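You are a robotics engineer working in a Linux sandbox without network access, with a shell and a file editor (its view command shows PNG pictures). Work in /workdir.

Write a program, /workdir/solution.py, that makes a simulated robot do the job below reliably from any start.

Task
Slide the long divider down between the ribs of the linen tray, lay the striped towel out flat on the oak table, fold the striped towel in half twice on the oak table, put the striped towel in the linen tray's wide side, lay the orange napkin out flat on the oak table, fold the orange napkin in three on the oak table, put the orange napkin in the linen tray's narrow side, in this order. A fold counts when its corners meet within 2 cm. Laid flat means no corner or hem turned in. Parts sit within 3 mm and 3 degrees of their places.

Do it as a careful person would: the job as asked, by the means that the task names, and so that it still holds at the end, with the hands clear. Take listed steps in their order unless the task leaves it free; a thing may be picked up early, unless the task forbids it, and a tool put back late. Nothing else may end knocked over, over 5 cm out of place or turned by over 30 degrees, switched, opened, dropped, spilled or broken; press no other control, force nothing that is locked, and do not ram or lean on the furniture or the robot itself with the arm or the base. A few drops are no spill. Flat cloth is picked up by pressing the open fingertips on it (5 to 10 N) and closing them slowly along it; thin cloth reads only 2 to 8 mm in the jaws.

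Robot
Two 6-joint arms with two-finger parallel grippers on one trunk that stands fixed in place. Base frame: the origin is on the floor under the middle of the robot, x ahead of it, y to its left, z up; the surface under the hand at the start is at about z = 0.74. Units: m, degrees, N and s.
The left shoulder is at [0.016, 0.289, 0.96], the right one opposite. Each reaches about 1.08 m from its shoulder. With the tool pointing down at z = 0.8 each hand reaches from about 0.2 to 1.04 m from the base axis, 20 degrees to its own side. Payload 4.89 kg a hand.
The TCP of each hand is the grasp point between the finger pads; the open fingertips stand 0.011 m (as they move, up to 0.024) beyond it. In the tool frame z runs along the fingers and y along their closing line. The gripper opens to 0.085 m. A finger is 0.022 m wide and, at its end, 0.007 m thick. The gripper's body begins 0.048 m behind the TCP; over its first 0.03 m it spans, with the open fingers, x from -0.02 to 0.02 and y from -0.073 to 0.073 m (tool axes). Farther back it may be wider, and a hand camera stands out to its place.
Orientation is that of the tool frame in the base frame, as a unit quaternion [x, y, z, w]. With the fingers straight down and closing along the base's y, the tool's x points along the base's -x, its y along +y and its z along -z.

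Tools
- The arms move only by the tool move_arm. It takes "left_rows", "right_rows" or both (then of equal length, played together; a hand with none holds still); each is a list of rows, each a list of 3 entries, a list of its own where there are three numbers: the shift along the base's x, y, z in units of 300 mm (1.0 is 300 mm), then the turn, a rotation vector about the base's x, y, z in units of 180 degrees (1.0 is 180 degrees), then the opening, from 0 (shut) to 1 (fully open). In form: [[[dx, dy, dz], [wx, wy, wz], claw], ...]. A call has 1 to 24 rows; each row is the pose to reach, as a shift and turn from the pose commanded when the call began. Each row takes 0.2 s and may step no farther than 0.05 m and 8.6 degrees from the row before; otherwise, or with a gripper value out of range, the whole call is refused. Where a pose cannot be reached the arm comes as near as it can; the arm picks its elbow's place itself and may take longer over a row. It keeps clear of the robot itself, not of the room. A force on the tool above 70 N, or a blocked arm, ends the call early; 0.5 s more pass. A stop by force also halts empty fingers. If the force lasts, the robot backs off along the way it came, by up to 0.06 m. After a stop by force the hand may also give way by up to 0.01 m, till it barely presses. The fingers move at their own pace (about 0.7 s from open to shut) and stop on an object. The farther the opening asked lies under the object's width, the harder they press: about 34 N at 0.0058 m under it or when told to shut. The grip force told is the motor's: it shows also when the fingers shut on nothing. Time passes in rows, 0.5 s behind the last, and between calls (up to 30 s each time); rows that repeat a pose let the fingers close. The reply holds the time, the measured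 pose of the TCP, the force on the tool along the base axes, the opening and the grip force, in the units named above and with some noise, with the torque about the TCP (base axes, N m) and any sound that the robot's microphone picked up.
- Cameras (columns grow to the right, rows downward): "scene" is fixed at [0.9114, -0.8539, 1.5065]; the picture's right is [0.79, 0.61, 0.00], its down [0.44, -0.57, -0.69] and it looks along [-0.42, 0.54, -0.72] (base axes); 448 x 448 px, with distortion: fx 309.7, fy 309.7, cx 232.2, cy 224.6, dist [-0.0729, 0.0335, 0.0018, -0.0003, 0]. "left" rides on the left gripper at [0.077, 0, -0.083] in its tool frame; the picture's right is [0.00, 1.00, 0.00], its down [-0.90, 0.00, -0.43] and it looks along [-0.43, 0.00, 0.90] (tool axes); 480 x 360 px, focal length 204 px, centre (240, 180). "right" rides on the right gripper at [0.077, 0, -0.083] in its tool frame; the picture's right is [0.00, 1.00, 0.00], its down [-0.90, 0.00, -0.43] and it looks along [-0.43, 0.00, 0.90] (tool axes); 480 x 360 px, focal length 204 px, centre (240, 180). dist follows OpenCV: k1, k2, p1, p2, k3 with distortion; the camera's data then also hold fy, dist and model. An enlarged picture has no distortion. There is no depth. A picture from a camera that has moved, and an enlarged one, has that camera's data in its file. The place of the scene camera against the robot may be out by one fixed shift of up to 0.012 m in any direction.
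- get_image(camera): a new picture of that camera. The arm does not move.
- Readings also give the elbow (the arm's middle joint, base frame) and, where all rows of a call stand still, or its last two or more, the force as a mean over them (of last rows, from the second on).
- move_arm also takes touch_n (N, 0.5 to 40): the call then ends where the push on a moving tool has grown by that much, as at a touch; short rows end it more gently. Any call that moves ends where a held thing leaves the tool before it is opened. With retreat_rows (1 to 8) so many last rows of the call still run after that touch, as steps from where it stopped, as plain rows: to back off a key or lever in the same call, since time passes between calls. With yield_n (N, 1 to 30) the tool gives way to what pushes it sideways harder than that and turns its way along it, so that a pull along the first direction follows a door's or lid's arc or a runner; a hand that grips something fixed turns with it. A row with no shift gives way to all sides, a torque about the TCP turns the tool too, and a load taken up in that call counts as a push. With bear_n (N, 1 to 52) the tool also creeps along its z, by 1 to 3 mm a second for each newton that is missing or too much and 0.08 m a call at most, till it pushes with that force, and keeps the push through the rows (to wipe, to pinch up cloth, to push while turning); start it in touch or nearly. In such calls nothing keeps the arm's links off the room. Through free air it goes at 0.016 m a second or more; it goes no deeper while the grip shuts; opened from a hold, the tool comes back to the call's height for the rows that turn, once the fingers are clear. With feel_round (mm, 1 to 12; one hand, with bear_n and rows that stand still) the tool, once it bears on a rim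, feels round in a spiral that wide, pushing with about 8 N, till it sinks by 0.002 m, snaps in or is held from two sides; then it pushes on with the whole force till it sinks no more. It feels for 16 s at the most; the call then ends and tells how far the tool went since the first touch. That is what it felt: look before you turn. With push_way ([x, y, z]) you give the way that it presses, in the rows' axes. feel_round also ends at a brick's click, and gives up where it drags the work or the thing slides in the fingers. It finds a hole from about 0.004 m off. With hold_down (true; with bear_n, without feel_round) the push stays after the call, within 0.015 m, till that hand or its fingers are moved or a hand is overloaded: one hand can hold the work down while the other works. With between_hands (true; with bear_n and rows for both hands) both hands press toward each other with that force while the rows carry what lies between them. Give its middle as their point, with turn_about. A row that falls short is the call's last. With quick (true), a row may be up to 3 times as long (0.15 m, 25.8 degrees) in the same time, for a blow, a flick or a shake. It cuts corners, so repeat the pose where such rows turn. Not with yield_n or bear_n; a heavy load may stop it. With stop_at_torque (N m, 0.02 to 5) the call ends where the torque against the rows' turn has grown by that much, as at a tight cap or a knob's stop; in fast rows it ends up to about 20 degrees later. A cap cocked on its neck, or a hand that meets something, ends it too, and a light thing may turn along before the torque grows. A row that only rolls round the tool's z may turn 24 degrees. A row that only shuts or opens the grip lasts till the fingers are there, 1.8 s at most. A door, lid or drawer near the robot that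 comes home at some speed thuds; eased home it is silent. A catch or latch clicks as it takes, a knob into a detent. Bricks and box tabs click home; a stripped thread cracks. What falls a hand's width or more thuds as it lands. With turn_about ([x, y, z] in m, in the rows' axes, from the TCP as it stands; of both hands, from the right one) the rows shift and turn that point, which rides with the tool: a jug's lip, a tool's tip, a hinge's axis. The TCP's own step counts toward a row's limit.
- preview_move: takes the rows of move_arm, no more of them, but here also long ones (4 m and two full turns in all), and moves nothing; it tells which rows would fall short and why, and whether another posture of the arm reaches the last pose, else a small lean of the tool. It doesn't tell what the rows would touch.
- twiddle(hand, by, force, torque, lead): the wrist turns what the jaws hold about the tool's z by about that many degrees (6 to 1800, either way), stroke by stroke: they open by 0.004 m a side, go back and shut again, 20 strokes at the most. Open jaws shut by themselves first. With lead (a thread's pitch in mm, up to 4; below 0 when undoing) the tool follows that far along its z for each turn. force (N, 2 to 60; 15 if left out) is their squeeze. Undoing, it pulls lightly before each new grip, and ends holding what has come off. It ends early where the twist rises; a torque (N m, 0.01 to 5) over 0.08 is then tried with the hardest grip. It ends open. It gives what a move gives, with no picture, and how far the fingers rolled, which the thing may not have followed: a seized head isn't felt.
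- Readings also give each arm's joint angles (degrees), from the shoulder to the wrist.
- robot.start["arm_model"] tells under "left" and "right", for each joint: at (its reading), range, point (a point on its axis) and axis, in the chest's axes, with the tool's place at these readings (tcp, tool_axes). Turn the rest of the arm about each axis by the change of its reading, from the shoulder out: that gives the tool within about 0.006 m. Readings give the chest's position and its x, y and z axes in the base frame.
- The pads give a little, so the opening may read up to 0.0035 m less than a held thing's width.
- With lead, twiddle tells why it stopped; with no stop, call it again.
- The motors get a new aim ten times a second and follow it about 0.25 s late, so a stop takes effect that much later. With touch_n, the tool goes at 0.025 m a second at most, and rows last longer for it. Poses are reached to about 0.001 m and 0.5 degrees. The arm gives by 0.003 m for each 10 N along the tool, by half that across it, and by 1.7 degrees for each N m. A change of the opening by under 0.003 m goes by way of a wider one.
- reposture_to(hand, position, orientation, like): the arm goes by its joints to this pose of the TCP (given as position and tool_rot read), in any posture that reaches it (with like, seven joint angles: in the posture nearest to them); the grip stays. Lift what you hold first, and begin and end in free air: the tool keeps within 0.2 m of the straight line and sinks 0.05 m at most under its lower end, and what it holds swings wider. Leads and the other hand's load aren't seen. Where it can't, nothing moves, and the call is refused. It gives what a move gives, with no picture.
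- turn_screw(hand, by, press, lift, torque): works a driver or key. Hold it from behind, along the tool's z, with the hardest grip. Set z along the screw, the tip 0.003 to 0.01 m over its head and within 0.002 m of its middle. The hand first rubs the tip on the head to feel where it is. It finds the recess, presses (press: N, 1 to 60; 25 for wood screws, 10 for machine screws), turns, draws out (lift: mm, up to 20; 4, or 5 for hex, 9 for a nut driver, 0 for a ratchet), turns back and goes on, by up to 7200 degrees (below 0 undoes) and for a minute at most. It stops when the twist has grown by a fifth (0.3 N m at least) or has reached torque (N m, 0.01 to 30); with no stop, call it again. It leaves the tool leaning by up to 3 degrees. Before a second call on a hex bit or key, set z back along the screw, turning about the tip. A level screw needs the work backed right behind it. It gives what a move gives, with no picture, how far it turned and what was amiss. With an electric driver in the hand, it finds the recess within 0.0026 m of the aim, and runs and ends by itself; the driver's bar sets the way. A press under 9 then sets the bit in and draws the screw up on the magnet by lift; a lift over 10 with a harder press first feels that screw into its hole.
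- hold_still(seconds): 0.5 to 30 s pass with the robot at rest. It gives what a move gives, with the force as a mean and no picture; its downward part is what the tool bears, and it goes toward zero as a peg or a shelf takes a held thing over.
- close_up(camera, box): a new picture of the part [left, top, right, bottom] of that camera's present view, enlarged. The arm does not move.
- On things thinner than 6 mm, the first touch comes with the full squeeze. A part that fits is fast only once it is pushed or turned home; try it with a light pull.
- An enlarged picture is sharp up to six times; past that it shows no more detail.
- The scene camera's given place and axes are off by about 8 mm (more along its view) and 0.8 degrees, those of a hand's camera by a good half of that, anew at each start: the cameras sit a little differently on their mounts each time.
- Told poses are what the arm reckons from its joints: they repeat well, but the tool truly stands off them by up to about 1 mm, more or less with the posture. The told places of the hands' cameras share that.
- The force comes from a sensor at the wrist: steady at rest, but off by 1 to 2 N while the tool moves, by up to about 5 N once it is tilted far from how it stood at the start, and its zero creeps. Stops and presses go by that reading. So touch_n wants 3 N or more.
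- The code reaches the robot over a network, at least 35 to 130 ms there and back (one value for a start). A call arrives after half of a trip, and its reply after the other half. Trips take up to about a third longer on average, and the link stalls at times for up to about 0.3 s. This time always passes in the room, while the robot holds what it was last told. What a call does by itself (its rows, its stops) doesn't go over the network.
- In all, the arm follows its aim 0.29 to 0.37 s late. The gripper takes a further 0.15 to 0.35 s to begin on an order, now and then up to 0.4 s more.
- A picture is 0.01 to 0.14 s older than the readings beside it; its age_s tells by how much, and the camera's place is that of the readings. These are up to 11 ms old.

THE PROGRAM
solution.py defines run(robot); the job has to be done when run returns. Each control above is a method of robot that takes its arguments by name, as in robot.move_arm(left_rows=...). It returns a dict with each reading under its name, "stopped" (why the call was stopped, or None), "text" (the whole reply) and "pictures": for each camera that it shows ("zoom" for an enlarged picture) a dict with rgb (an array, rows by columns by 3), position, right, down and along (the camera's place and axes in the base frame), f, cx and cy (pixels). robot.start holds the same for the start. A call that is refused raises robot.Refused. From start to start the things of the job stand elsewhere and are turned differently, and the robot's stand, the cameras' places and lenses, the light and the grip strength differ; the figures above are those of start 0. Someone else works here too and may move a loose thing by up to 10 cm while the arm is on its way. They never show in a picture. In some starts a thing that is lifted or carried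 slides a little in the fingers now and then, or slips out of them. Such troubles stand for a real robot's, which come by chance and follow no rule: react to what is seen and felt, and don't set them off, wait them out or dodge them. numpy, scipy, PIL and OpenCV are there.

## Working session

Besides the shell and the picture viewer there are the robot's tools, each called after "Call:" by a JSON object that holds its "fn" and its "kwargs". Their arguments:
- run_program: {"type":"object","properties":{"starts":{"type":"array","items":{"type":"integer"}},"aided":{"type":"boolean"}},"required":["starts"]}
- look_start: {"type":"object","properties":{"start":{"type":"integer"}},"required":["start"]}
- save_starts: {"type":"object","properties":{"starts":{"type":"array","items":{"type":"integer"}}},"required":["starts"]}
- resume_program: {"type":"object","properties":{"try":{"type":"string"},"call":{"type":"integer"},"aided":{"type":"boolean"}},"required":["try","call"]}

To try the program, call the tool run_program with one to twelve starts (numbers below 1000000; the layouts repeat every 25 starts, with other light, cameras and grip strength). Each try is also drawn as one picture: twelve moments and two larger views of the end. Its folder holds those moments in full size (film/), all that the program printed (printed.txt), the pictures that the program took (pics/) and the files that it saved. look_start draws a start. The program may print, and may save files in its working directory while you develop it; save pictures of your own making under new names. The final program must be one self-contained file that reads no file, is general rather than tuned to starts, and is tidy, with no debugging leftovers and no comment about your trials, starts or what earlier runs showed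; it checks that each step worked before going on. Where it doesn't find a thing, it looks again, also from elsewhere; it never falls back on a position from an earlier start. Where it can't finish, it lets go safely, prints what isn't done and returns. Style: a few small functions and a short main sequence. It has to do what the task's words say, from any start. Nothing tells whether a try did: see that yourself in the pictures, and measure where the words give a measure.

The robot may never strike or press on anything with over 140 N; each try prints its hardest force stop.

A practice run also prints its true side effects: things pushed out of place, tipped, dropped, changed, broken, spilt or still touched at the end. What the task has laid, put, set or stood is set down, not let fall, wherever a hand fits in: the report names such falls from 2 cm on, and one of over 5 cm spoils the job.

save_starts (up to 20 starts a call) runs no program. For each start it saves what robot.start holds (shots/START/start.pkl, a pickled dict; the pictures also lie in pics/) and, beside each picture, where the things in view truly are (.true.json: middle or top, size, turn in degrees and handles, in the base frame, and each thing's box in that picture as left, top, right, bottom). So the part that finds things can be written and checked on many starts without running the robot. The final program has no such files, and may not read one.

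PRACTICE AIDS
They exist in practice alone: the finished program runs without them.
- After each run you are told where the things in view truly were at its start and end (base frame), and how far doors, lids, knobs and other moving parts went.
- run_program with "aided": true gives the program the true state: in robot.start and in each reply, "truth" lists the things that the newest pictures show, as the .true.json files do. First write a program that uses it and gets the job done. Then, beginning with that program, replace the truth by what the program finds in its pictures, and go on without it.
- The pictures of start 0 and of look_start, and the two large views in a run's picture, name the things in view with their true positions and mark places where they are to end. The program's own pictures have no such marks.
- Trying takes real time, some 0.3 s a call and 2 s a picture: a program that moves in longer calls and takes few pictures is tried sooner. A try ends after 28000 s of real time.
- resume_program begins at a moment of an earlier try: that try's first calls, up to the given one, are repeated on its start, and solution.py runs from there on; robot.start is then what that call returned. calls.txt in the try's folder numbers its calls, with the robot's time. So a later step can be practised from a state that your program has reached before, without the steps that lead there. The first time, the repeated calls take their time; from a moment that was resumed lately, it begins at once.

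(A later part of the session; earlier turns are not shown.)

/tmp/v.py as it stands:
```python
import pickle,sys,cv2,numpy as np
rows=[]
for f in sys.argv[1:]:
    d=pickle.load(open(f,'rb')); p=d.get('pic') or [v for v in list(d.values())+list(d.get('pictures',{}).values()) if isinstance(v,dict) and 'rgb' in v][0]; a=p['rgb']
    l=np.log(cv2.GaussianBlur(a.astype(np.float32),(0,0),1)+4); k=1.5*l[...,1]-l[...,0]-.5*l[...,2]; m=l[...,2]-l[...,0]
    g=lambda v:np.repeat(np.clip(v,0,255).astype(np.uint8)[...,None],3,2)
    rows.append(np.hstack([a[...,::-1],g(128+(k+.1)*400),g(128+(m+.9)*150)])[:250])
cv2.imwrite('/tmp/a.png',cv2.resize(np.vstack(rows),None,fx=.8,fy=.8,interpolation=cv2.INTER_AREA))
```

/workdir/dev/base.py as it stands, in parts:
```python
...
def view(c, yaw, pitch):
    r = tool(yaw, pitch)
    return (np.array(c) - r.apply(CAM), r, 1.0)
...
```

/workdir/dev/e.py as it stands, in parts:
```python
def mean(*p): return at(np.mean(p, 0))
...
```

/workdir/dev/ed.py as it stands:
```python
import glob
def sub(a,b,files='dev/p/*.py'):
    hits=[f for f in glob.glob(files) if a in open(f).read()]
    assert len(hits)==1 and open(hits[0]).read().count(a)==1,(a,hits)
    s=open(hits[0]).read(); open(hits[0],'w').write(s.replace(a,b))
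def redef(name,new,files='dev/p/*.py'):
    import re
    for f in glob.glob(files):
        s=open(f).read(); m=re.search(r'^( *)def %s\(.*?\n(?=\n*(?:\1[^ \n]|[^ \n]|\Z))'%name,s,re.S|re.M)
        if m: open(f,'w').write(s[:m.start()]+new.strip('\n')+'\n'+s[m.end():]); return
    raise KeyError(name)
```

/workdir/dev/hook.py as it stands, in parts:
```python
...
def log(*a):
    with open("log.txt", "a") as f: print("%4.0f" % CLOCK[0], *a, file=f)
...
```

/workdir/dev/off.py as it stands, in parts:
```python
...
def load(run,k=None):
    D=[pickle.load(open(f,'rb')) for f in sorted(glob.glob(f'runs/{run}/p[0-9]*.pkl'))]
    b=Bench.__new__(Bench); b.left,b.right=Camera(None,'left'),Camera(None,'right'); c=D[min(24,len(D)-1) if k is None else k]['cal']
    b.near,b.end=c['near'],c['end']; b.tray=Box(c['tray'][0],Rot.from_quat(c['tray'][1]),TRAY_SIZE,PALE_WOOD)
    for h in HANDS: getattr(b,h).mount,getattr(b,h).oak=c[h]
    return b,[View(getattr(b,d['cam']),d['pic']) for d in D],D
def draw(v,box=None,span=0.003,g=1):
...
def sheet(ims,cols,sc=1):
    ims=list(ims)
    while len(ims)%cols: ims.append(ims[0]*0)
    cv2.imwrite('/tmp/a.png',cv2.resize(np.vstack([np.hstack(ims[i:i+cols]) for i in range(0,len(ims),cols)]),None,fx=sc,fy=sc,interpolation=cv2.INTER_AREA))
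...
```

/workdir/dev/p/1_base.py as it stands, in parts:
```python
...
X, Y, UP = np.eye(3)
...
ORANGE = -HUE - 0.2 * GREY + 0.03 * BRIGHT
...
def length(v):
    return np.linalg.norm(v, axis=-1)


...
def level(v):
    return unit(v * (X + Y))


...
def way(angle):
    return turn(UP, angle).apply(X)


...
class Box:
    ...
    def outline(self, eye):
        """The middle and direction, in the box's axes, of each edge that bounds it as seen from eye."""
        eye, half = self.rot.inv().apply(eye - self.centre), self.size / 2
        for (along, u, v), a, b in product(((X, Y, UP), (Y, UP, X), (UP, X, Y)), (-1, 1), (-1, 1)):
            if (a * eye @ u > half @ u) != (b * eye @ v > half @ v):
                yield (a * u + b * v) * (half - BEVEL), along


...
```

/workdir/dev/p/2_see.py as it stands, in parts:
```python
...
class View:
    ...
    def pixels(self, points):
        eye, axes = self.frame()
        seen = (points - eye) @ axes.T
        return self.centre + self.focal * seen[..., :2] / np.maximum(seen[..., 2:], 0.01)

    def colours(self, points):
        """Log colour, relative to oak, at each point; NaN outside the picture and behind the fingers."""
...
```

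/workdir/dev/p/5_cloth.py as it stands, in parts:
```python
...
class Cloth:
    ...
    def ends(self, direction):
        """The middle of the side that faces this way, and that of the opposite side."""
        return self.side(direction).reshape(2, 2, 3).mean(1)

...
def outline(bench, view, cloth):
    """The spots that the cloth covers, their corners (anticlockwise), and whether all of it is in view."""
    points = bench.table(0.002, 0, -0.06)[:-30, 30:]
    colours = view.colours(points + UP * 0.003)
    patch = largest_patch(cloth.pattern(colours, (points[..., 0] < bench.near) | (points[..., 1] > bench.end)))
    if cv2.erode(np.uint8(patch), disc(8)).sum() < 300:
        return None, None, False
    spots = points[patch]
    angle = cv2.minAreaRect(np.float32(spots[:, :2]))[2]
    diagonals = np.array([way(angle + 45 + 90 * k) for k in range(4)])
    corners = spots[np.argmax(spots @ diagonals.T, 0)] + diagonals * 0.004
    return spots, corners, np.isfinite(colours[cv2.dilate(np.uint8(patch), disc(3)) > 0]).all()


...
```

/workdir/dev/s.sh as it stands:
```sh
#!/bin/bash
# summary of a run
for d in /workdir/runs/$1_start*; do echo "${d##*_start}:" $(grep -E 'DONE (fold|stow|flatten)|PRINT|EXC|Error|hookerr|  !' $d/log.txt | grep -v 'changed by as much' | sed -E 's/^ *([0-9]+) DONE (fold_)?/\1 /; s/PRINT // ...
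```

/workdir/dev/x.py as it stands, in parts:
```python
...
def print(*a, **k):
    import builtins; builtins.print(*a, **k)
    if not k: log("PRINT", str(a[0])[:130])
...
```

```bash
cd /workdir; bash dev/s.sh 052 | cut -c1-900
```

```text
0: 143 ! left hand out of reach, : row 2 (row 2: the arm would meet the other arm; short by 0.021 m and 0.0 degrees)| 176 ! left hand out of reach, : row 2 (row 2: the arm would meet the other arm; short by 0.024 m and 0.0 degrees)| 221 ! left hand out of reach, : row 2 (row 2: the arm would meet the other arm; short by 0.022 m and 0.0 degrees)| 271 ! left hand out of reach, : row 2 (row 2: the arm would meet the other arm; short by 0.024 m and 0.0 degrees)|304 fl 0.99|354 F1 E[[-2,-10],[4,-9]]|415 F2 E[[31,0],[25,-2],[9,3]]max31|541 stow E[[-204,-4],[-196,-3],[-178,-12]]max204 x[-84,141]y[-84,78]top42| 592 ! left hand out of reach, : row 2 (row 2: the arm would meet the other arm; short by 0.028 m and 0.0 degrees)|626 fl 0.98|660 F3 H[78,92]lat[12,21]out[81,95,266,281]|730 stow H[90,67]lat[18,19]out[81,86,274,289] x[-121,168]y[-49,40]top32| 730 The job is done.|
1: 234 fl 0.99|280 F1 E[[-1,-7],[2,-8]]|338 F2 E[[21,-3],[16,-4],[8,1]]max21|440 stow E[[-15,13],[-12,13],[-9,0]]max20 x[-83,136]y[-72,82]top26|522 fl 1.0|550 F3 H[87,83]lat[0,3]out[89,90,271,272]|615 stow H[107,65]lat[0,7]out[105,107,259,276] x[-112,164]y[-57,59]top27| 615 The job is done.|
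10: 201 fl 1.0|251 F1 E[[-2,-6],[3,-7]]| 267 ! left hand out of reach, : row 17 (row 17: the arm would meet the robot's body; short by 0.029 m and 1.0 degrees)| 277 ! left hand out of reach, : row 4 (row 4: the arm would meet the robot's body; short by 0.004 m and 0.0 degrees)| 285 ! left hand out of reach, : row 1 (row 1: the arm would meet the robot's body; short by 0.033 m and 1.0 degrees)|340 F2 E[[26,1],[24,-4],[6,3]]max26| 401 ! left hand out of reach, : row 16 (row 16: the arm would meet the robot's body; short by 0.004 m and 0.0 degrees)| 414 ! left hand out of reach, : row 2 (row 2: the arm would meet the robot's body; short by 0.03 m and 0.0 degrees)|478 stow E[[-79,60],[-75,61],[-58,51]]max99 x[-91,136]y[-70,79]top26|564 fl 1.0|593 F3 H[75,76]lat[1,7]out[82,93,268,273]| 606 ! left hand out of reach, : row 22 (row 22: the arm would meet the robot's body; short by 0.033 m and 2.
11: 249 fl 1.0|302 F1 E[[-6,-4],[1,-7]]|360 F2 E[[22,8],[20,-2],[6,1]]max23|466 stow E[[-24,-4],[-19,5],[-7,1]]max24 x[-84,137]y[-74,79]top30|652 fl 0.99|687 F3 H[79,104]lat[0,4]out[80,106,272,274]| 699 ! left hand out of reach, : row 17 (row 17: the arm would meet the robot's body; short by 0.012 m and 2.0 degrees)|769 stow H[113,24]lat[-10,7]out[100,113,252,271] x[-115,156]y[-53,58]top28| 769 The job is done.|
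12: 221 fl 1.0|278 F1 E[[-3,-7],[2,-6]]|335 F2 E[[25,-1],[21,-3],[6,2]]max25|445 stow E[[-69,43],[-66,43],[-53,32]]max81 x[-84,137]y[-77,81]top29|536 fl 0.99|571 F3 H[89,89]lat[2,6]out[91,95,272,275]|642 stow H[103,65]lat[2,8]out[85,103,276,281] x[-116,172]y[-60,59]top21| 642 The job is done.|
3: 70 ! stopped in row 10 (left hand): the held thing left the tool CP| 70 Trying again: the divider slipped out of the fingers.|270 fl 1.0|325 F1 E[[0,-7],[4,-10]]|385 F2 E[[26,-6],[23,-6],[10,2]]max26|491 stow E[[-29,10],[-23,9],[-12,-3]]max30 x[-82,139]y[-84,79]top29|580 fl 1.0|611 F3 H[91,88]lat[2,7]out[93,94,272,273]|681 stow H[105,64]lat[1,8]out[105,105,260,276] x[-115,161]y[-53,60]top23| 681 The job is done.|
5: 208 fl 1.0|262 F1 E[[-3,-11],[-12,-8]]|336 F2 E[[25,-7],[19,-10],[7,-2]]max26|446 stow E[[-24,14],[-16,17],[-8,0]]max28 x[-96,129]y[-75,80]top31|577 fl 0.98|613 F3 H[90,86]lat[-1,2]out[92,92,272,275]|683 stow H[110,60]lat[-4,4]out[84,110,273,277] x[-121,164]y[-66,55]top24| 683 The job is done.|
6: 211 fl 1.0|263 F1 E[[-1,-6],[4,-10]]|332 F2 E[[24,-4],[23,-3],[10,3]]max24|444 stow E[[-26,13],[-22,15],[-11,-3]]max29 x[-91,131]y[-73,83]top29|534 fl 1.0|564 F3 H[80,83]lat[7,7]out[83,87,273,279]|630 stow H[79,73]lat[3,10]out[82,88,280,283] x[-116,172]y[-61,44]top29| 630 The job is done.|
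7: 198 fl 1.0|252 F1 E[[0,-5],[2,-7]]|311 F2 E[[25,-5],[22,-4],[8,3]]max25|418 stow E[[-74,61],[-71,60],[-59,47]]max96 x[-83,135]y[-77,82]top30|501 fl 0.99|530 F3 H[82,93]lat[5,12]out[85,97,274,277]|597 stow H[82,74]lat[1,11]out[85,88,279,279] x[-112,168]y[-42,46]top31| 597 The job is done.|
8: 206 fl 1.0|258 F1 E[[-1,-3],[-21,-2]]|314 F2 E[[12,-31],[12,-32],[1,-20]]max35|430 stow E[[-107,-142],[-102,-142],[4,9]]max188 x[-81,168]y[-70,197]top66| 798 Stopped: the orange napkin does not lie flat. Not done: laying the napkin flat, folding the napkin in three, putting the napkin in|
```

```bash
cd /workdir; for s in 0 1 10 11 12 3 5 6 7; do echo "$s:" $(sed -n '/DONE fold_in_three/,$p' runs/052_start$s/log.txt | grep -E 'see|bite|DONE' | sed -E 's/.*(own \[[^]]*\]).*(top [0-9]+).*/\1\2/; s/.*(bite.*)/\1/; s/.*DONE [a-z_]* (H[^o]*).*/\1/' | tr '\n' '|'); done; R=0.19 C=5 python3 dev/v.py 052 'stow o'; head -c 300 dev/e25.py; echo; ls -la dev/e*.py | awk '{print $8,$9,$5}' | sort | tr '\n' ' '
```

```text
0: H[78,92]lat[12,21]|own [96,268,96,244]top 32|own [94,267,97,255]top 32|bite 2.0 over [37,27] [17,27]|own [92,262,69,263]top 32|H[90,67]lat[18,19]|
1: H[87,83]lat[0,3]|own [106,271,83,245]top 24|own [107,271,83,253]top 23|bite 2.5 over [25,23] [13,17]|own [107,272,66,276]top 27|H[107,65]lat[0,7]|
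10: H[75,76]lat[1,7]|own [123,266,72,249]top 22|own [121,264,71,256]top 23|own [120,265,71,255]top 19|bite 2.4 over [29,31] [1,14]|own [123,266,15,259]top 35|H[122,-2]lat[-12,12]|
11: H[79,104]lat[0,4]|own [106,269,103,226]top 26|own [106,271,103,227]top 24|own [107,272,102,226]top 23|bite 2.2 over [35,21] [3,21]|own [113,267,27,268]top 28|H[113,24]lat[-10,7]|
12: H[89,89]lat[2,6]|own [106,270,90,248]top 20|own [107,271,89,251]top 20|bite 2.9 over [29,27] [9,16]|own [103,273,65,276]top 21|H[103,65]lat[2,8]|
3: H[91,88]lat[2,7]|own [99,268,88,263]top 21|own [103,269,88,261]top 19|bite 2.5 over [31,31] [17,20]|own [105,271,65,275]top 23|H[105,64]lat[1,8]|
5: H[90,86]lat[-1,2]|own [111,274,87,257]top 23|own [110,274,85,258]top 23|bite 2.4 over [33,21] [21,24]|own [110,274,61,277]top 24|H[110,60]lat[-4,4]|
6: H[80,83]lat[7,7]|own [83,273,84,273]top 20|own [83,273,84,271]top 19|bite 2.8 over [31,25] [11,22]|own [82,273,74,280]top 29|H[79,73]lat[3,10]|
7: H[82,93]lat[5,12]|own [85,268,94,273]top 21|own [86,270,93,272]top 21|bite 2.9 over [29,27] [18,20]|own [85,269,75,279]top 31|H[82,74]lat[1,11]|
KEYS = [0.591, 0.653, 0.662, 0.657, 0.746, 0.608, 0.689, 0.633, 0.619, 0.73, 0.712, 0.593]
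def variant(k): return dict(k=k, nap=int(k > 7), gap=[0.076, 0.085][k % 2], roll=[0, 25][k // 2 % 2], bite=[35, 50][k // 4 % 2])
def towel(b, V, tab, t, near):
    N = TOWEL; p, q, P, Q = side(outline(N), X); 
11:21 dev/e1.py 1598 11:24 dev/e2.py 1445 11:28 dev/e3.py 2598 11:31 dev/e4.py 2569 11:42 dev/e5.py 2583 11:51 dev/e6.py 4775 11:59 dev/e7.py 7749 12:21 dev/e8.py 6905 12:34 dev/e9.py 999 12:46 dev/e10.py 4645 13:12 dev/e11.py 4413 13:37 dev/e12.py 4319 13:40 dev/e13.py 1199 14:36 dev/e20.py 5231 16:12 dev/e25.py 5431 16:26 dev/e26.py 979 16:41 dev/e28.py 1948 17:07 dev/e33.py 2151 18:03 dev/e38.py 5175 18:24 dev/e39.py 7256 19:00 dev/e42.py 7810 19:33 dev/e.py 10080 19:33 dev/e43.py 8824 20:14 dev/ed.py 550 
```

View /tmp/a.png

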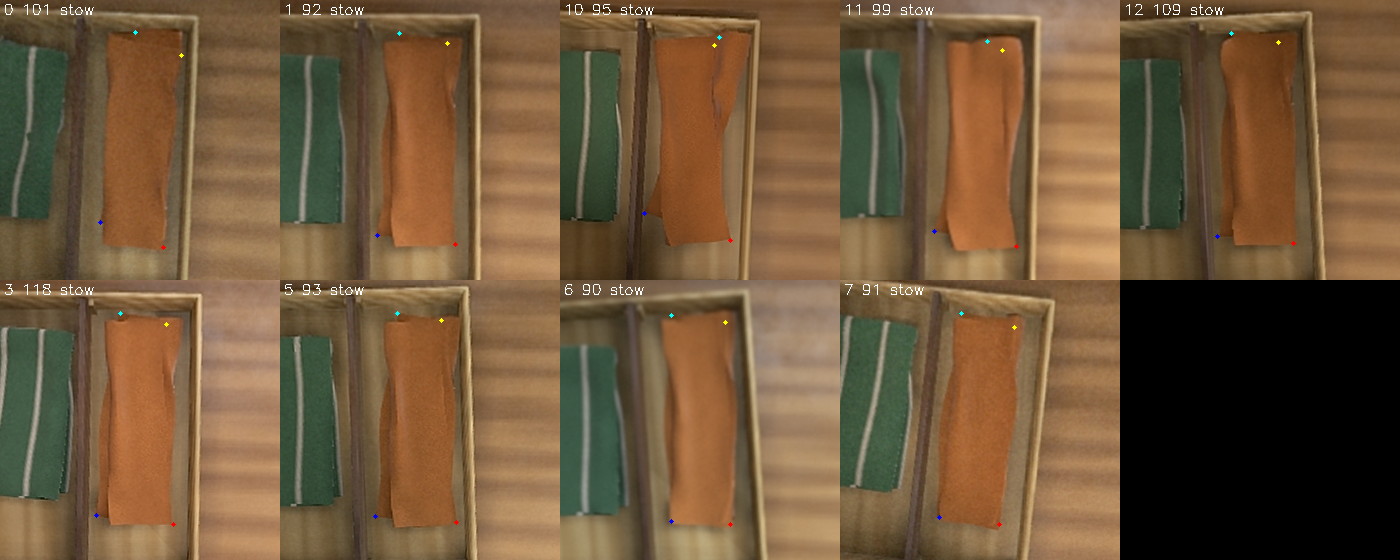

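```bash
cd /workdir; grep -vE "fit |carry" runs/052_start8/log.txt | sed -n '/DONE fetch/,$p' | cut -c1-130 | sed 's/ err.*//'; for s in 0 1 3 5 6 7 8 10 11 12; do echo $s $(grep -E "pinch|bite" runs/052_start$s/log.txt | head -3 | cut -c6-); done; R=0.29 C=5 python3 dev/v.py 052 'fold_lengthwise|pull_out o' 5,8
```

```text
 124 DONE fetch 
 145 see 59 pull_in s [140,-2] sides [316,294,310,292] own [231,275,261,285] open 0.69 top 21
 161 see 60 pull_out s [275,3] sides [402,292,400,292] own [366,289,367,289] open 0.9 top 8
 190 see 61 pull_in s [146,-7] sides [334,294,316,304] own [345,281,321,290] open 0.76 top 22
 206 see 62 pull_out s [251,4] sides [448,292,450,292] own [446,290,447,291] open 1.0 top 5
 206 DONE flatten 1.0
 223 see 63 turn_across s [250,-118] sides [445,295,441,309] own [441,293,445,295] open 1.0 top 4
 223 DONE turn_across 
 225 see 64 fold_lengthwise s [249,-118] sides [445,295,441,309] own [441,293,445,295] open 1.0 top 4
 239 pinch [2.4,2.4]
 258 see 67 fold_lengthwise s [204,-111] sides [452,150,458,148] own [448,4,448,21] open 0.52 top 30
 258 DONE fold_lengthwise E[[-1,-3],[-21,-2]]
 276 see 68 bring_over_edge s [102,562] sides [444,144,446,136] own [447,3,446,20] open 0.52 top 32
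 288 see 69 bring_over_edge s [105,614] sides [442,150,450,136] own [449,4,448,20] open 0.52 top 32
 298 bite 2.4 over [23,21] [21,22]
 314 see 70 fold_across s [96,492] sides [212,156,220,140] own [34,3,16,20] open 0.27 top 34
 314 DONE fold_across E[[12,-31],[12,-32],[1,-20]]max35
 337 see 71 turn_round s [140,-17] sides [216,158,229,148] own [50,7,30,20] open 0.28 top 33
 364 see 72 turn_round s [138,-16] sides [226,152,228,156] own [50,7,28,21] open 0.28 top 33
 364 DONE turn_round 
 383 see 73 bring_over_edge s [101,677] sides [226,144,228,156] own [50,6,29,20] open 0.29 top 33
 395 see 74 bring_over_edge s [102,728] sides [224,146,230,154] own [50,6,30,21] open 0.28 top 33
 406 bite 2.4 over [25,29] [18,20]
 430 see 75 stow s [520,490] sides [197,161,309,183] own [178,6,185,10] open 0.36 top 66
 430 DONE stow E[[-107,-142],[-102,-142],[4,9]]max188 x[-81,168]y[-70,197]top66
 437 see 77 fetch o [639,38] sides [268,164,262,128] own [87,261,131,261] open 0.52 top 22
 452 see 78 fetch o [192,-4] sides [273,130,272,72] own [80,257,117,260] open 0.52 top 21
 452 DONE fetch 
 469 see 79 pull_out o [431,1] sides [269,153,274,114] own [120,261,133,270] open 0.59 top 21
 492 see 80 pull_in o [101,-6] sides [197,233,278,228] own [193,258,198,265] open 0.84 top 14
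 509 see 81 pull_out o [308,18] sides [238,158,244,194] own [203,264,210,272] open 0.88 top 11
 539 see 83 pull_in o [69,-51] sides [285,229,274,112] own [240,252,204,272] open 0.8 top 14
 557 see 84 pull_out o [335,37] sides [316,241,271,75] own [269,265,277,272] open 1.0 top 8
 585 see 85 pull_in o [75,-3] sides [271,184,173,169] own [214,243,280,274] open 0.9 top 12
 602 see 86 pull_out o [290,31] sides [271,128,281,166] own [271,266,279,273] open 1.0 top 7
 634 see 88 pull_in o [88,-41] sides [201,193,236,240] own [244,216,234,275] open 0.82 top 31
 651 see 89 pull_out o [294,-1] sides [268,198,270,174] own [270,258,280,275] open 1.0 top 14
 680 see 90 pull_in o [72,-39] sides [260,242,252,129] own [233,229,225,276] open 0.81 top 28
 699 see 91 pull_out o [362,-10] sides [272,231,216,256] own [231,256,259,274] open 0.89 top 20
 730 see 92 pull_in o [71,-11] sides [259,236,218,136] own [238,228,226,276] open 0.8 top 26
 749 see 93 pull_out o [358,10] sides [265,260,231,130] own [228,253,250,275] open 0.85 top 23
 779 see 95 pull_in o [73,-60] sides [265,226,252,138] own [230,224,237,277] open 0.83 top 19
 798 see 96 pull_out o [303,8] sides [296,260,274,130] own [272,259,280,275] open 0.99 top 13
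 798 RAISE attempt Failed('the orange napkin does not lie flat')
 798 PRINT Stopped: the orange napkin does not lie flat. Not done: laying the napkin flat, folding the napkin in three, putting th
0 pinch [2.3,2.3] bite 2.3 over [25,17] [21,25] bite 3.5 over [17,29] [15,30]
1 pinch [2.5,2.5] bite 2.5 over [23,23] [18,24] bite 4.3 over [23,31] [20,23]
3 pinch [2.8,2.5] bite 2.5 over [23,23] [17,22] bite 3.9 over [19,29] [19,26]
5 pinch [2.4,2.4] bite 2.4 over [29,25] [19,22] bite 4.5 over [21,37] [18,35]
6 pinch [2.5,2.5] bite 2.5 over [25,27] [24,24] bite 4.5 over [23,35] [23,29]
7 pinch [2.5,2.5] bite 2.9 over [23,23] [20,23] bite 4.4 over [19,33] [20,28]
8 pinch [2.4,2.4] bite 2.4 over [23,21] [21,22] bite 2.4 over [25,29] [18,20]
10 pinch [2.4,2.4] bite 2.9 over [25,25] [22,24] bite 4.3 over [21,29] [21,29]
11 pinch [1.9,1.9] bite 2.2 over [27,25] [12,21] bite 4.4 over [25,29] [25,29]
12 pinch [1.6,2.4] bite 2.9 over [21,21] [11,18] bite 4.0 over [17,33] [13,24]
```

View /tmp/a.png

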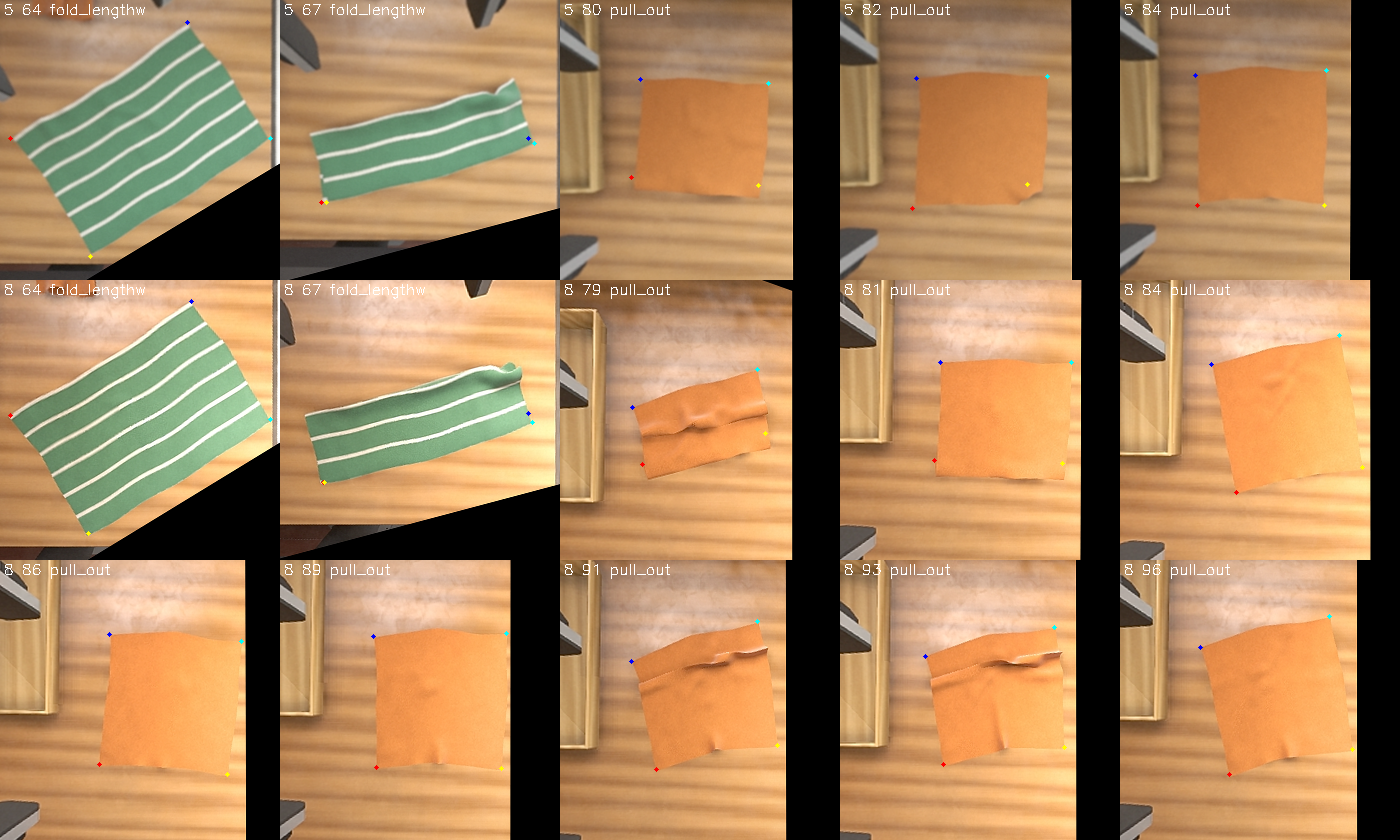

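```bash
cd /workdir; cat > /tmp/t.py <<'E'
exec(open('dev/off.py').read())
T=Cloth("striped towel", striped, 0.448, 0.29)
for d in sorted(glob.glob('runs/05[012]_start*')):
    L=[l.split() for l in open(d+'/log.txt') if 'fold_lengthwise' in l]
    if len(L)<3: continue
    b,V,D=load(d[5:]); k=int(L[0][2]); T.spots,T.corners,_=outline(b,V[k],T)
    o=np.array([x for x in D[k]['truth'] if x['name']==T.name][0]['own_corners']); l,r=T.ends(way(121)); v=level(l-r); u=np.cross(v,UP)
    band=[T.spots[abs(abs((T.spots-p)@v)-0.04)<0.02].mean(0) for p in (l,r)]
    print(d[5:],'ends',np.round([1e3*(l-(o[0]+o[1])/2)@u,1e3*(r-(o[2]+o[3])/2)@u],1),'along',np.round([1e3*(l-(o[0]+o[1])/2)@v,-1e3*(r-(o[2]+o[3])/2)@v],1),'band',np.round([1e3*(band[0]-l)@u,1e3*(band[1]-r)@u],1),'skew',np.round([1e3*(o[1]-o[0])@v,1e3*(o[2]-o[3])@v]),L[-1][-1])
b,V,D=load('052_start8'); ims=[]
for k in (78,84,85):
    a=V[k].rgb; l=np.log(a+8)-V[k].camera.oak; print(D[k]['cam'],np.exp(V[k].camera.oak)-8)
    g=lambda m,lo,hi: cv2.cvtColor(np.uint8(np.clip((m-lo)/(hi-lo),0,1)*255),cv2.COLOR_GRAY2BGR)
    ims+=[draw(V[k]),g(a[...,0],200,255),g(l@ORANGE,-.15,.3),g(l[...,1]-l[...,2],-.2,.3)]
sheet(ims,4,0.75)
E
python3 /tmp/t.py
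```

```text
050_start0 ends [-45.4 -45.3] along [-11.6   0.2] band [-4.  -4.1] skew [-4. -5.] E[[-2,-5],[2,-7]]
050_start13 ends [-9.  -7.1] along [-5.7  2.6] band [-4.2 -0.7] skew [-6. -6.] E[[0,-5],[4,-10]]
050_start19 ends [-2.2 -1.9] along [-10.9   0.9] band [-3.7 -1.3] skew [-6. -6.] E[[-2,-8],[3,-6]]
050_start4 ends [-3.1 -1.9] along [10.  -5.4] band [-3.7 -3.7] skew [-9. -7.] E[[-10,-9],[2,-9]]
050_start9 ends [-125.4 -128.3] along [-1.9  4.6] band [-1.7 -0.4] skew [-5. -8.] E[[-13,-8],[3,-11]]
051_start15 ends [-1.4 -6.8] along [-3.7  1.8] band [-0.7 -1.7] skew [ -8. -17.] E[[-7,-8],[-1,-10]]
051_start2 ends [-128.5 -128.3] along [-8.4 -0.5] band [-1.5 -0.9] skew [-8. -6.] E[[-2,-7],[2,-8]]
051_start9 ends [-124.1 -127.3] along [-3.9  4.2] band [-2.5 -1.1] skew [ -9. -10.] E[[-2,-7],[3,-10]]
052_start0 ends [-45.3 -46.8] along [-14.4   0.1] band [-1.4 -0.8] skew [-10.  -8.] E[[-2,-10],[4,-9]]
052_start1 ends [-2.6 -1.3] along [-7.1 -3.1] band [-0.8 -2.5] skew [-6. -9.] E[[-1,-7],[2,-8]]
052_start10 ends [-70.3 -66.7] along [-4.5 -2.9] band [-1.7 -0.9] skew [-2. -1.] E[[-2,-6],[3,-7]]
052_start11 ends [-26.1 -23.7] along [-2.9  6.6] band [-7.5 -7.3] skew [-0. -8.] E[[-6,-4],[1,-7]]
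052_start12 ends [-6.9 -3.9] along [-1.4 -0.5] band [-6.5 -6.7] skew [-4. -7.] E[[-3,-7],[2,-6]]
052_start3 ends [-3.3 -4.3] along [ -1.5 -10. ] band [-6.1 -1.2] skew [ -5. -11.] E[[0,-7],[4,-10]]
052_start5 ends [-100.6 -104.5] along [-12.    3.3] band [-3.  -2.2] skew [ -7. -14.] E[[-3,-11],[-12,-8]]
052_start6 ends [ 0.6 -0.3] along [-8.2  3.9] band [-1.6 -1.1] skew [ -7. -12.] E[[-1,-6],[4,-10]]
052_start7 ends [-138.5 -139.1] along [ 0. -0.] band [-2.3 -1.2] skew [-4. -9.] E[[0,-5],[2,-7]]
052_start8 ends [-6.7 -7.7] along [ 3.7 -2.2] band [-2.3  0.1] skew [ -6. -10.] E[[-1,-3],[-21,-2]]
right [-7. -7. -7.]
right [-7. -7. -7.]
right [-7. -7. -7.]
```

View /tmp/a.png

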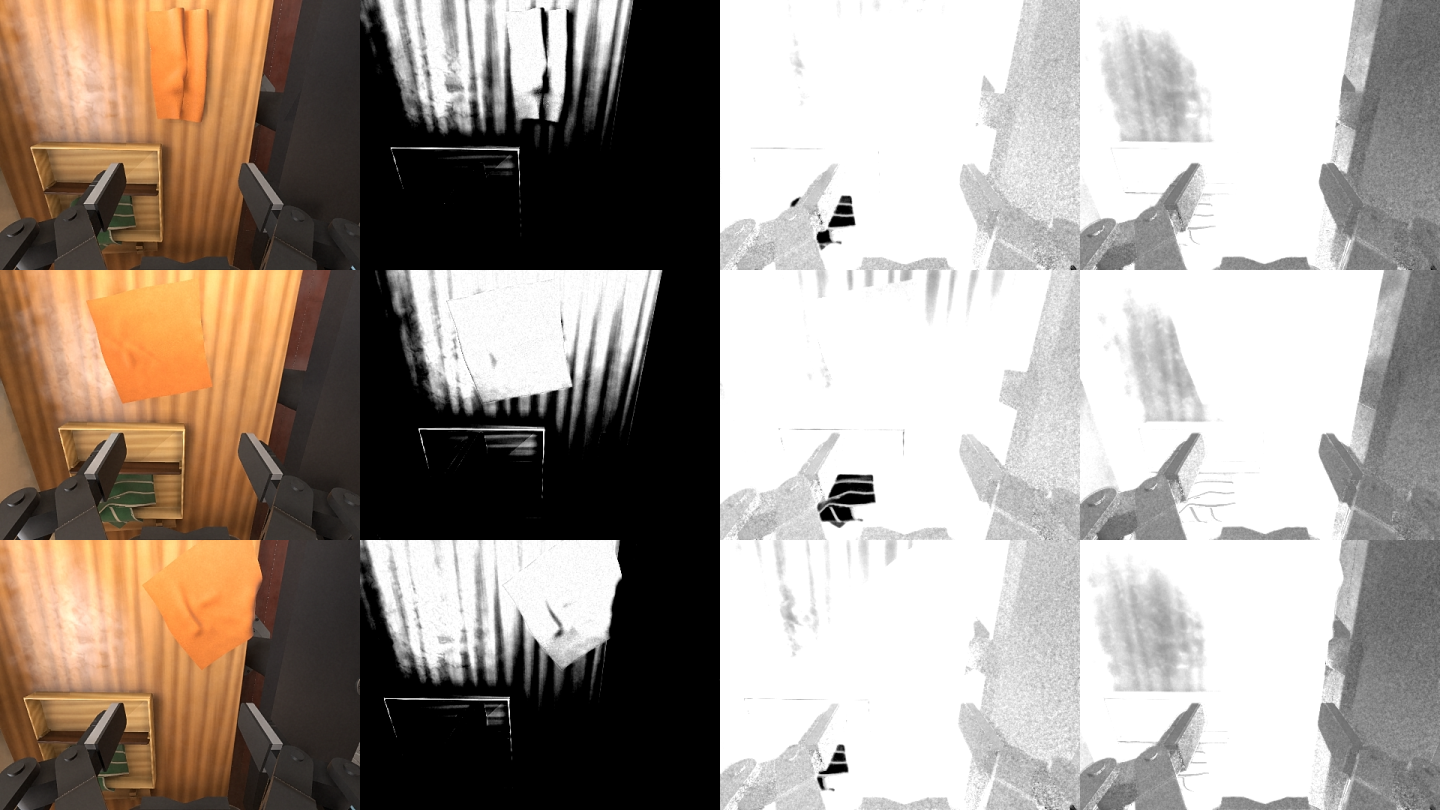

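```bash
cd /workdir; sed -i 's/D\[min(24,len(D)-1) if k is None else k\]/D[-1 if k is None else k]/' dev/off.py; python3 /tmp/t.py
```

```text
050_start0 ends [-1.4 -1.5] along [2.  1.8] band [-0.1 -1.2] skew [-4. -5.] E[[-2,-5],[2,-7]]
050_start13 ends [ 0.9 -2.9] along [-1.3  1.7] band [-0.7 -0. ] skew [-10.  -9.] E[[0,-5],[4,-10]]
050_start19 ends [-0.3 -2. ] along [-0.3  0.9] band [-0.1 -1.1] skew [-8. -7.] E[[-2,-8],[3,-6]]
050_start4 ends [-5.1 -0.6] along [3.1 0.1] band [ 1.7 -1. ] skew [-7. -5.] E[[-10,-9],[2,-9]]
050_start9 ends [-3.1 -1.1] along [ 0.2 -1.5] band [ 0.1 -0.8] skew [-2. -5.] E[[-13,-8],[3,-11]]
051_start15 ends [-0.7 -3.1] along [-0.6  5.3] band [-0.3 -0.5] skew [ -6. -15.] E[[-7,-8],[-1,-10]]
051_start2 ends [-2.6 -2.5] along [2.5 0.3] band [-1.  -0.2] skew [-8. -6.] E[[-2,-7],[2,-8]]
051_start9 ends [-2.2 -0.7] along [ 1.  -2.6] band [-0.8 -0.6] skew [-6. -7.] E[[-2,-7],[3,-10]]
052_start0 ends [-2.9 -1.5] along [3.6 1.8] band [ 0.6 -1. ] skew [-8. -6.] E[[-2,-10],[4,-9]]
052_start1 ends [-3.  -3.5] along [1.5 0.3] band [-0.4  0.8] skew [ -7. -10.] E[[-1,-7],[2,-8]]
052_start10 ends [-0.2  1.7] along [-0.6  1.5] band [-0.8 -1.2] skew [-3. -2.] E[[-2,-6],[3,-7]]
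052_start11 ends [-0.4 -1.9] along [2.1 0.3] band [-1.4 -0.7] skew [ -3. -10.] E[[-6,-4],[1,-7]]
052_start12 ends [-0.9 -1.4] along [0.7 1.1] band [-0.3  0.4] skew [-7. -9.] E[[-3,-7],[2,-6]]
052_start3 ends [-1.9 -5.2] along [-1.2 -1.1] band [-0.8  0.4] skew [ -7. -13.] E[[0,-7],[4,-10]]
052_start5 ends [ 0.4 -1.6] along [-1.   0.6] band [-0.7 -1.2] skew [ -5. -13.] E[[-3,-11],[-12,-8]]
052_start6 ends [-2.7 -4.5] along [-0.3  1.3] band [-0.8  0.4] skew [ -8. -13.] E[[-1,-6],[4,-10]]
052_start7 ends [-2.6 -2.9] along [ 2.5 -1.1] band [-0.  -0.4] skew [-4. -9.] E[[0,-5],[2,-7]]
052_start8 ends [-2.  -5.7] along [ 1.9 -3.3] band [-0.9  1.7] skew [ -8. -12.] E[[-1,-3],[-21,-2]]
right [119.2  73.8  39.1]
right [119.2  73.8  39.1]
right [119.2  73.8  39.1]
```

View /tmp/a.png

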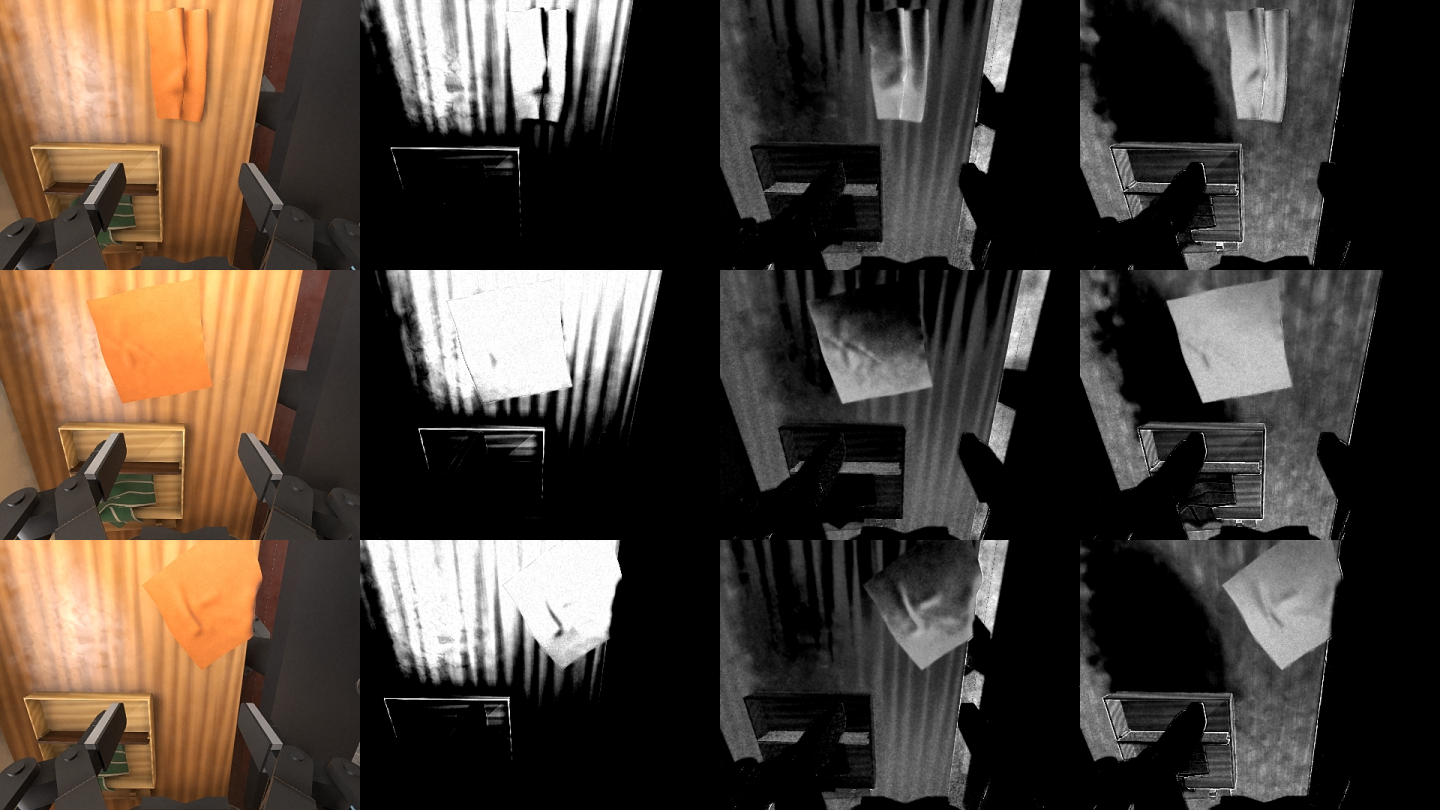

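```bash
cd /workdir; cat > /tmp/e.py <<'E'
exec(open('dev/ed.py').read())
sub('''    colours = view.colours(points + UP * 0.003)
''','''    colours = view.colours(points + UP * 0.003)
    red, green, blue = np.moveaxis(colours, -1, 0)
    overexposed = red + view.camera.oak[0] > np.log(248)
    red[overexposed] = np.maximum(red, 2 * green - blue)[overexposed]
''')
E
python3 /tmp/e.py; cat > dev/t6.py <<'E'
# offline regression of outline(): python3 dev/t6.py GLOB [limit mm]
exec(open('dev/off.py').read())
from multiprocessing import Pool
C={'s':Cloth("striped towel", striped, 0.448, 0.29),'o':Cloth("orange napkin", orange, 0.277, 0.268)}
def one(d):
    L=[l.split() for l in open(d+'/log.txt') if ' see ' in l and ' own ' in l]
    if not L: return ''
    b,V,D=load(d[5:]); E={'s':[],'o':[]}; bad=[]
    for l in L:
        k=int(l[2]); c=C[l[4]]; t=[x for x in D[k]['truth'] if x['name']==c.name]; _,co,w=outline(b,V[k],c)
        if not t or co is None: bad.append((k,l[3][:6],l[4],bool(t),co is not None)); continue
        e=1000*length(np.array(t[0]['corners'])[None,:,:2]-co[:,None,:2]).min(1).max(); E[l[4]].append(e)
        if e>float((sys.argv+[18])[2]): bad.append((k,l[3][:6],l[4],int(e)))
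    return f"{d[5:]} R{int(max(np.percentile(V[int(l[2])].rgb[...,0],97) for l in L))} s{np.median(E['s'] or [0]):.0f} o{np.median(E['o']):.0f} {bad}\n"
with Pool(4) as p: print(''.join(p.map(one,sorted(glob.glob(f'runs/{sys.argv[1]}_start*')))))
E
python3 dev/t6.py '05[012]'; cat > /tmp/t.py <<'E'
exec(open('dev/off.py').read())
for d in sorted(glob.glob('runs/05[12]_start*')):
    A=open(d+'/log.txt').read().split('\n'); L=[l.split() for l in A if 'fold_in_three' in l]
    if len(L)<3: continue
    k=int(L[0][2]); G=lambda k:np.array([x for x in pickle.load(open(d+'/p%03d.pkl'%k,'rb'))['truth'] if x['name'][:2]=='or'][0]['own_corners'])
    o=G(k); v=level(o[3]-o[2]); u=np.cross(v,UP); f=lambda q:np.round(1e3*(q-o[2])@np.array([u,v]).T).astype(int).tolist()
    print(d[5:],f(o),'mid',f(G(k+4)),[l[10:] for l in A if ' hem ' in l],L[-1][-1].split('out')[0])
E
python3 /tmp/t.py | sed 's/, /,/g'
```

```text
050_start0 R225 s9 o4 [(53, 'pull_i', 's', 26)]
050_start13 R215 s9 o4 [(54, 'pull_i', 's', 21)]
050_start19 R250 s9 o4 [(69, 'stow', 's', 51)]
050_start4 R163 s10 o3 []
050_start9 R236 s10 o5 []
051_start13 R195 s8 o9 [(67, 'turn_a', 's', 89)]
051_start15 R202 s12 o8 []
051_start19 R241 s10 o5 [(81, 'pull_i', 's', 23), (87, 'turn_a', 's', 63)]
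051_start2 R244 s9 o6 [(122, 'bring_', 's', 19)]
051_start9 R223 s9 o6 [(107, 'bring_', 's', 18), (123, 'bring_', 'o', True, False), (126, 'bring_', 'o', 664), (130, 'bring_', 'o', True, False)]
052_start0 R245 s8 o7 [(65, 'pull_i', 's', 20), (86, 'stow', 's', 29), (99, 'bring_', 'o', 38), (100, 'bring_', 'o', 39)]
052_start1 R215 s8 o7 [(59, 'pull_i', 's', 26), (91, 'bring_', 'o', 30)]
052_start10 R194 s7 o7 [(59, 'pull_i', 's', 18), (93, 'bring_', 'o', 50), (94, 'bring_', 'o', 46)]
052_start11 R255 s9 o7 [(97, 'bring_', 'o', 32), (98, 'bring_', 'o', 37)]
052_start12 R200 s9 o11 [(74, 'push_b', 'o', 22), (107, 'bring_', 'o', 33), (108, 'bring_', 'o', 28)]
052_start3 R223 s9 o9 [(117, 'bring_', 'o', 26)]
052_start5 R254 s8 o7 [(93, 'stow', 'o', 20)]
052_start6 R218 s7 o8 []
052_start7 R219 s7 o6 [(60, 'pull_i', 's', 20)]
052_start8 R255 s8 o10 [(75, 'stow', 's', 149), (81, 'pull_o', 'o', 70), (85, 'pull_i', 'o', 80), (90, 'pull_i', 'o', 18), (95, 'pull_i', 'o', 18)]

051_start15 [[-271,286],[-277,21],[0,0],[0,273]] mid [[-114,286],[-139,13],[-23,-2],[-18,272]] ['5,-2] [4,-2]','1,0] [1,2]'] H[84,88]lat[1,7]
051_start2 [[-270,284],[-279,21],[0,0],[0,271]] mid [[-116,286],[-137,15],[-20,-1],[-13,272]] ['11,1] [4,1]','5,3] [4,4]'] H[74,78]lat[4,9]
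051_start9 [[-269,283],[-278,21],[0,0],[0,275]] mid [[-98,279],[-145,15],[-23,-2],[-15,273]] ['9,-14] [4,-11]','1,-2] [2,2]'] H[85,85]lat[0,9]
052_start0 [[-271,269],[-277,10],[0,0],[0,269]] mid [[-117,275],[-129,4],[-36,-17],[-17,257]] ['8,-14] [2,0]','0,0] [11,17]'] H[78,92]lat[12,21]
052_start1 [[-271,280],[-278,13],[0,0],[0,272]] mid [[-115,281],[-130,7],[-24,0],[-15,272]] ['6,1] [0,1]','1,1] [1,3]'] H[87,83]lat[0,3]
052_start10 [[-269,283],[-277,22],[0,0],[0,272]] mid [[-93,279],[-136,14],[-25,-2],[-3,271]] ['17,-1] [3,-3]','-1,1] [3,1]'] H[75,76]lat[1,7]
052_start11 [[-273,276],[-280,15],[0,0],[0,271]] mid [[-115,281],[-127,10],[-22,-2],[-20,272]] ['7,-13] [6,-10]','0,-3] [1,0]'] H[79,104]lat[0,4]
052_start12 [[-271,279],[-279,13],[0,0],[0,270]] mid [[-123,278],[-140,5],[-21,-5],[-18,268]] ['0,2] [-4,1]','0,-4] [-1,-4]'] H[89,89]lat[2,6]
052_start3 [[-269,285],[-279,20],[0,0],[0,273]] mid [[-111,283],[-134,10],[-22,-2],[-18,272]] ['0,4] [-1,4]','3,-1] [2,2]'] H[91,88]lat[2,7]
052_start5 [[-270,278],[-280,14],[0,0],[0,272]] mid [[-121,280],[-141,5],[-23,-2],[-19,272]] ['4,-4] [-1,2]','3,0] [0,2]'] H[90,86]lat[-1,2]
052_start6 [[-270,283],[-278,15],[0,0],[0,272]] mid [[-113,284],[-132,8],[-23,-4],[-16,270]] ['8,2] [3,3]','1,0] [3,3]'] H[80,83]lat[7,7]
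052_start7 [[-270,286],[-278,22],[0,0],[0,272]] mid [[-114,285],[-132,14],[-21,-3],[-15,271]] ['8,2] [1,4]','0,-6] [-2,-1]'] H[82,93]lat[5,12]
```

```bash
cd /workdir; cat > dev/t7.py <<'E'
# python3 dev/t7.py run:k:s|o ...
exec(open('dev/off.py').read())
C={'s':Cloth("striped towel", striped, 0.448, 0.29),'o':Cloth("orange napkin", orange, 0.277, 0.268)}; ims=[]
for a in sys.argv[1:]:
    r,k,n=a.split(':'); k=int(k); b,V,D=load(r); c=C[n]; got=[]
    sp,co,w=outline(b,V[k],replace(c,pattern=lambda x,*y:(got.append(x),c.pattern(x,*y))[1]))
    im=draw(V[k],g=.8)
    for p in ([] if co is None else V[k].pixels(co)): cv2.circle(im,tuple(p.astype(int)),3,(255,0,0),-1)
    m=np.uint8(np.clip((np.nan_to_num(got[0]@ORANGE)*(1 if n=='o' else -.4)+.1)/.4,0,1)*255)[::-1,::-1]
    ims+=[im,cv2.resize(cv2.cvtColor(m,cv2.COLOR_GRAY2BGR),(480,360))]
sheet(ims,4,0.75)
E
python3 dev/t7.py 052_start8:81:o 052_start8:85:o 051_start9:126:o 052_start12:74:o
```

```text
(no output)
```

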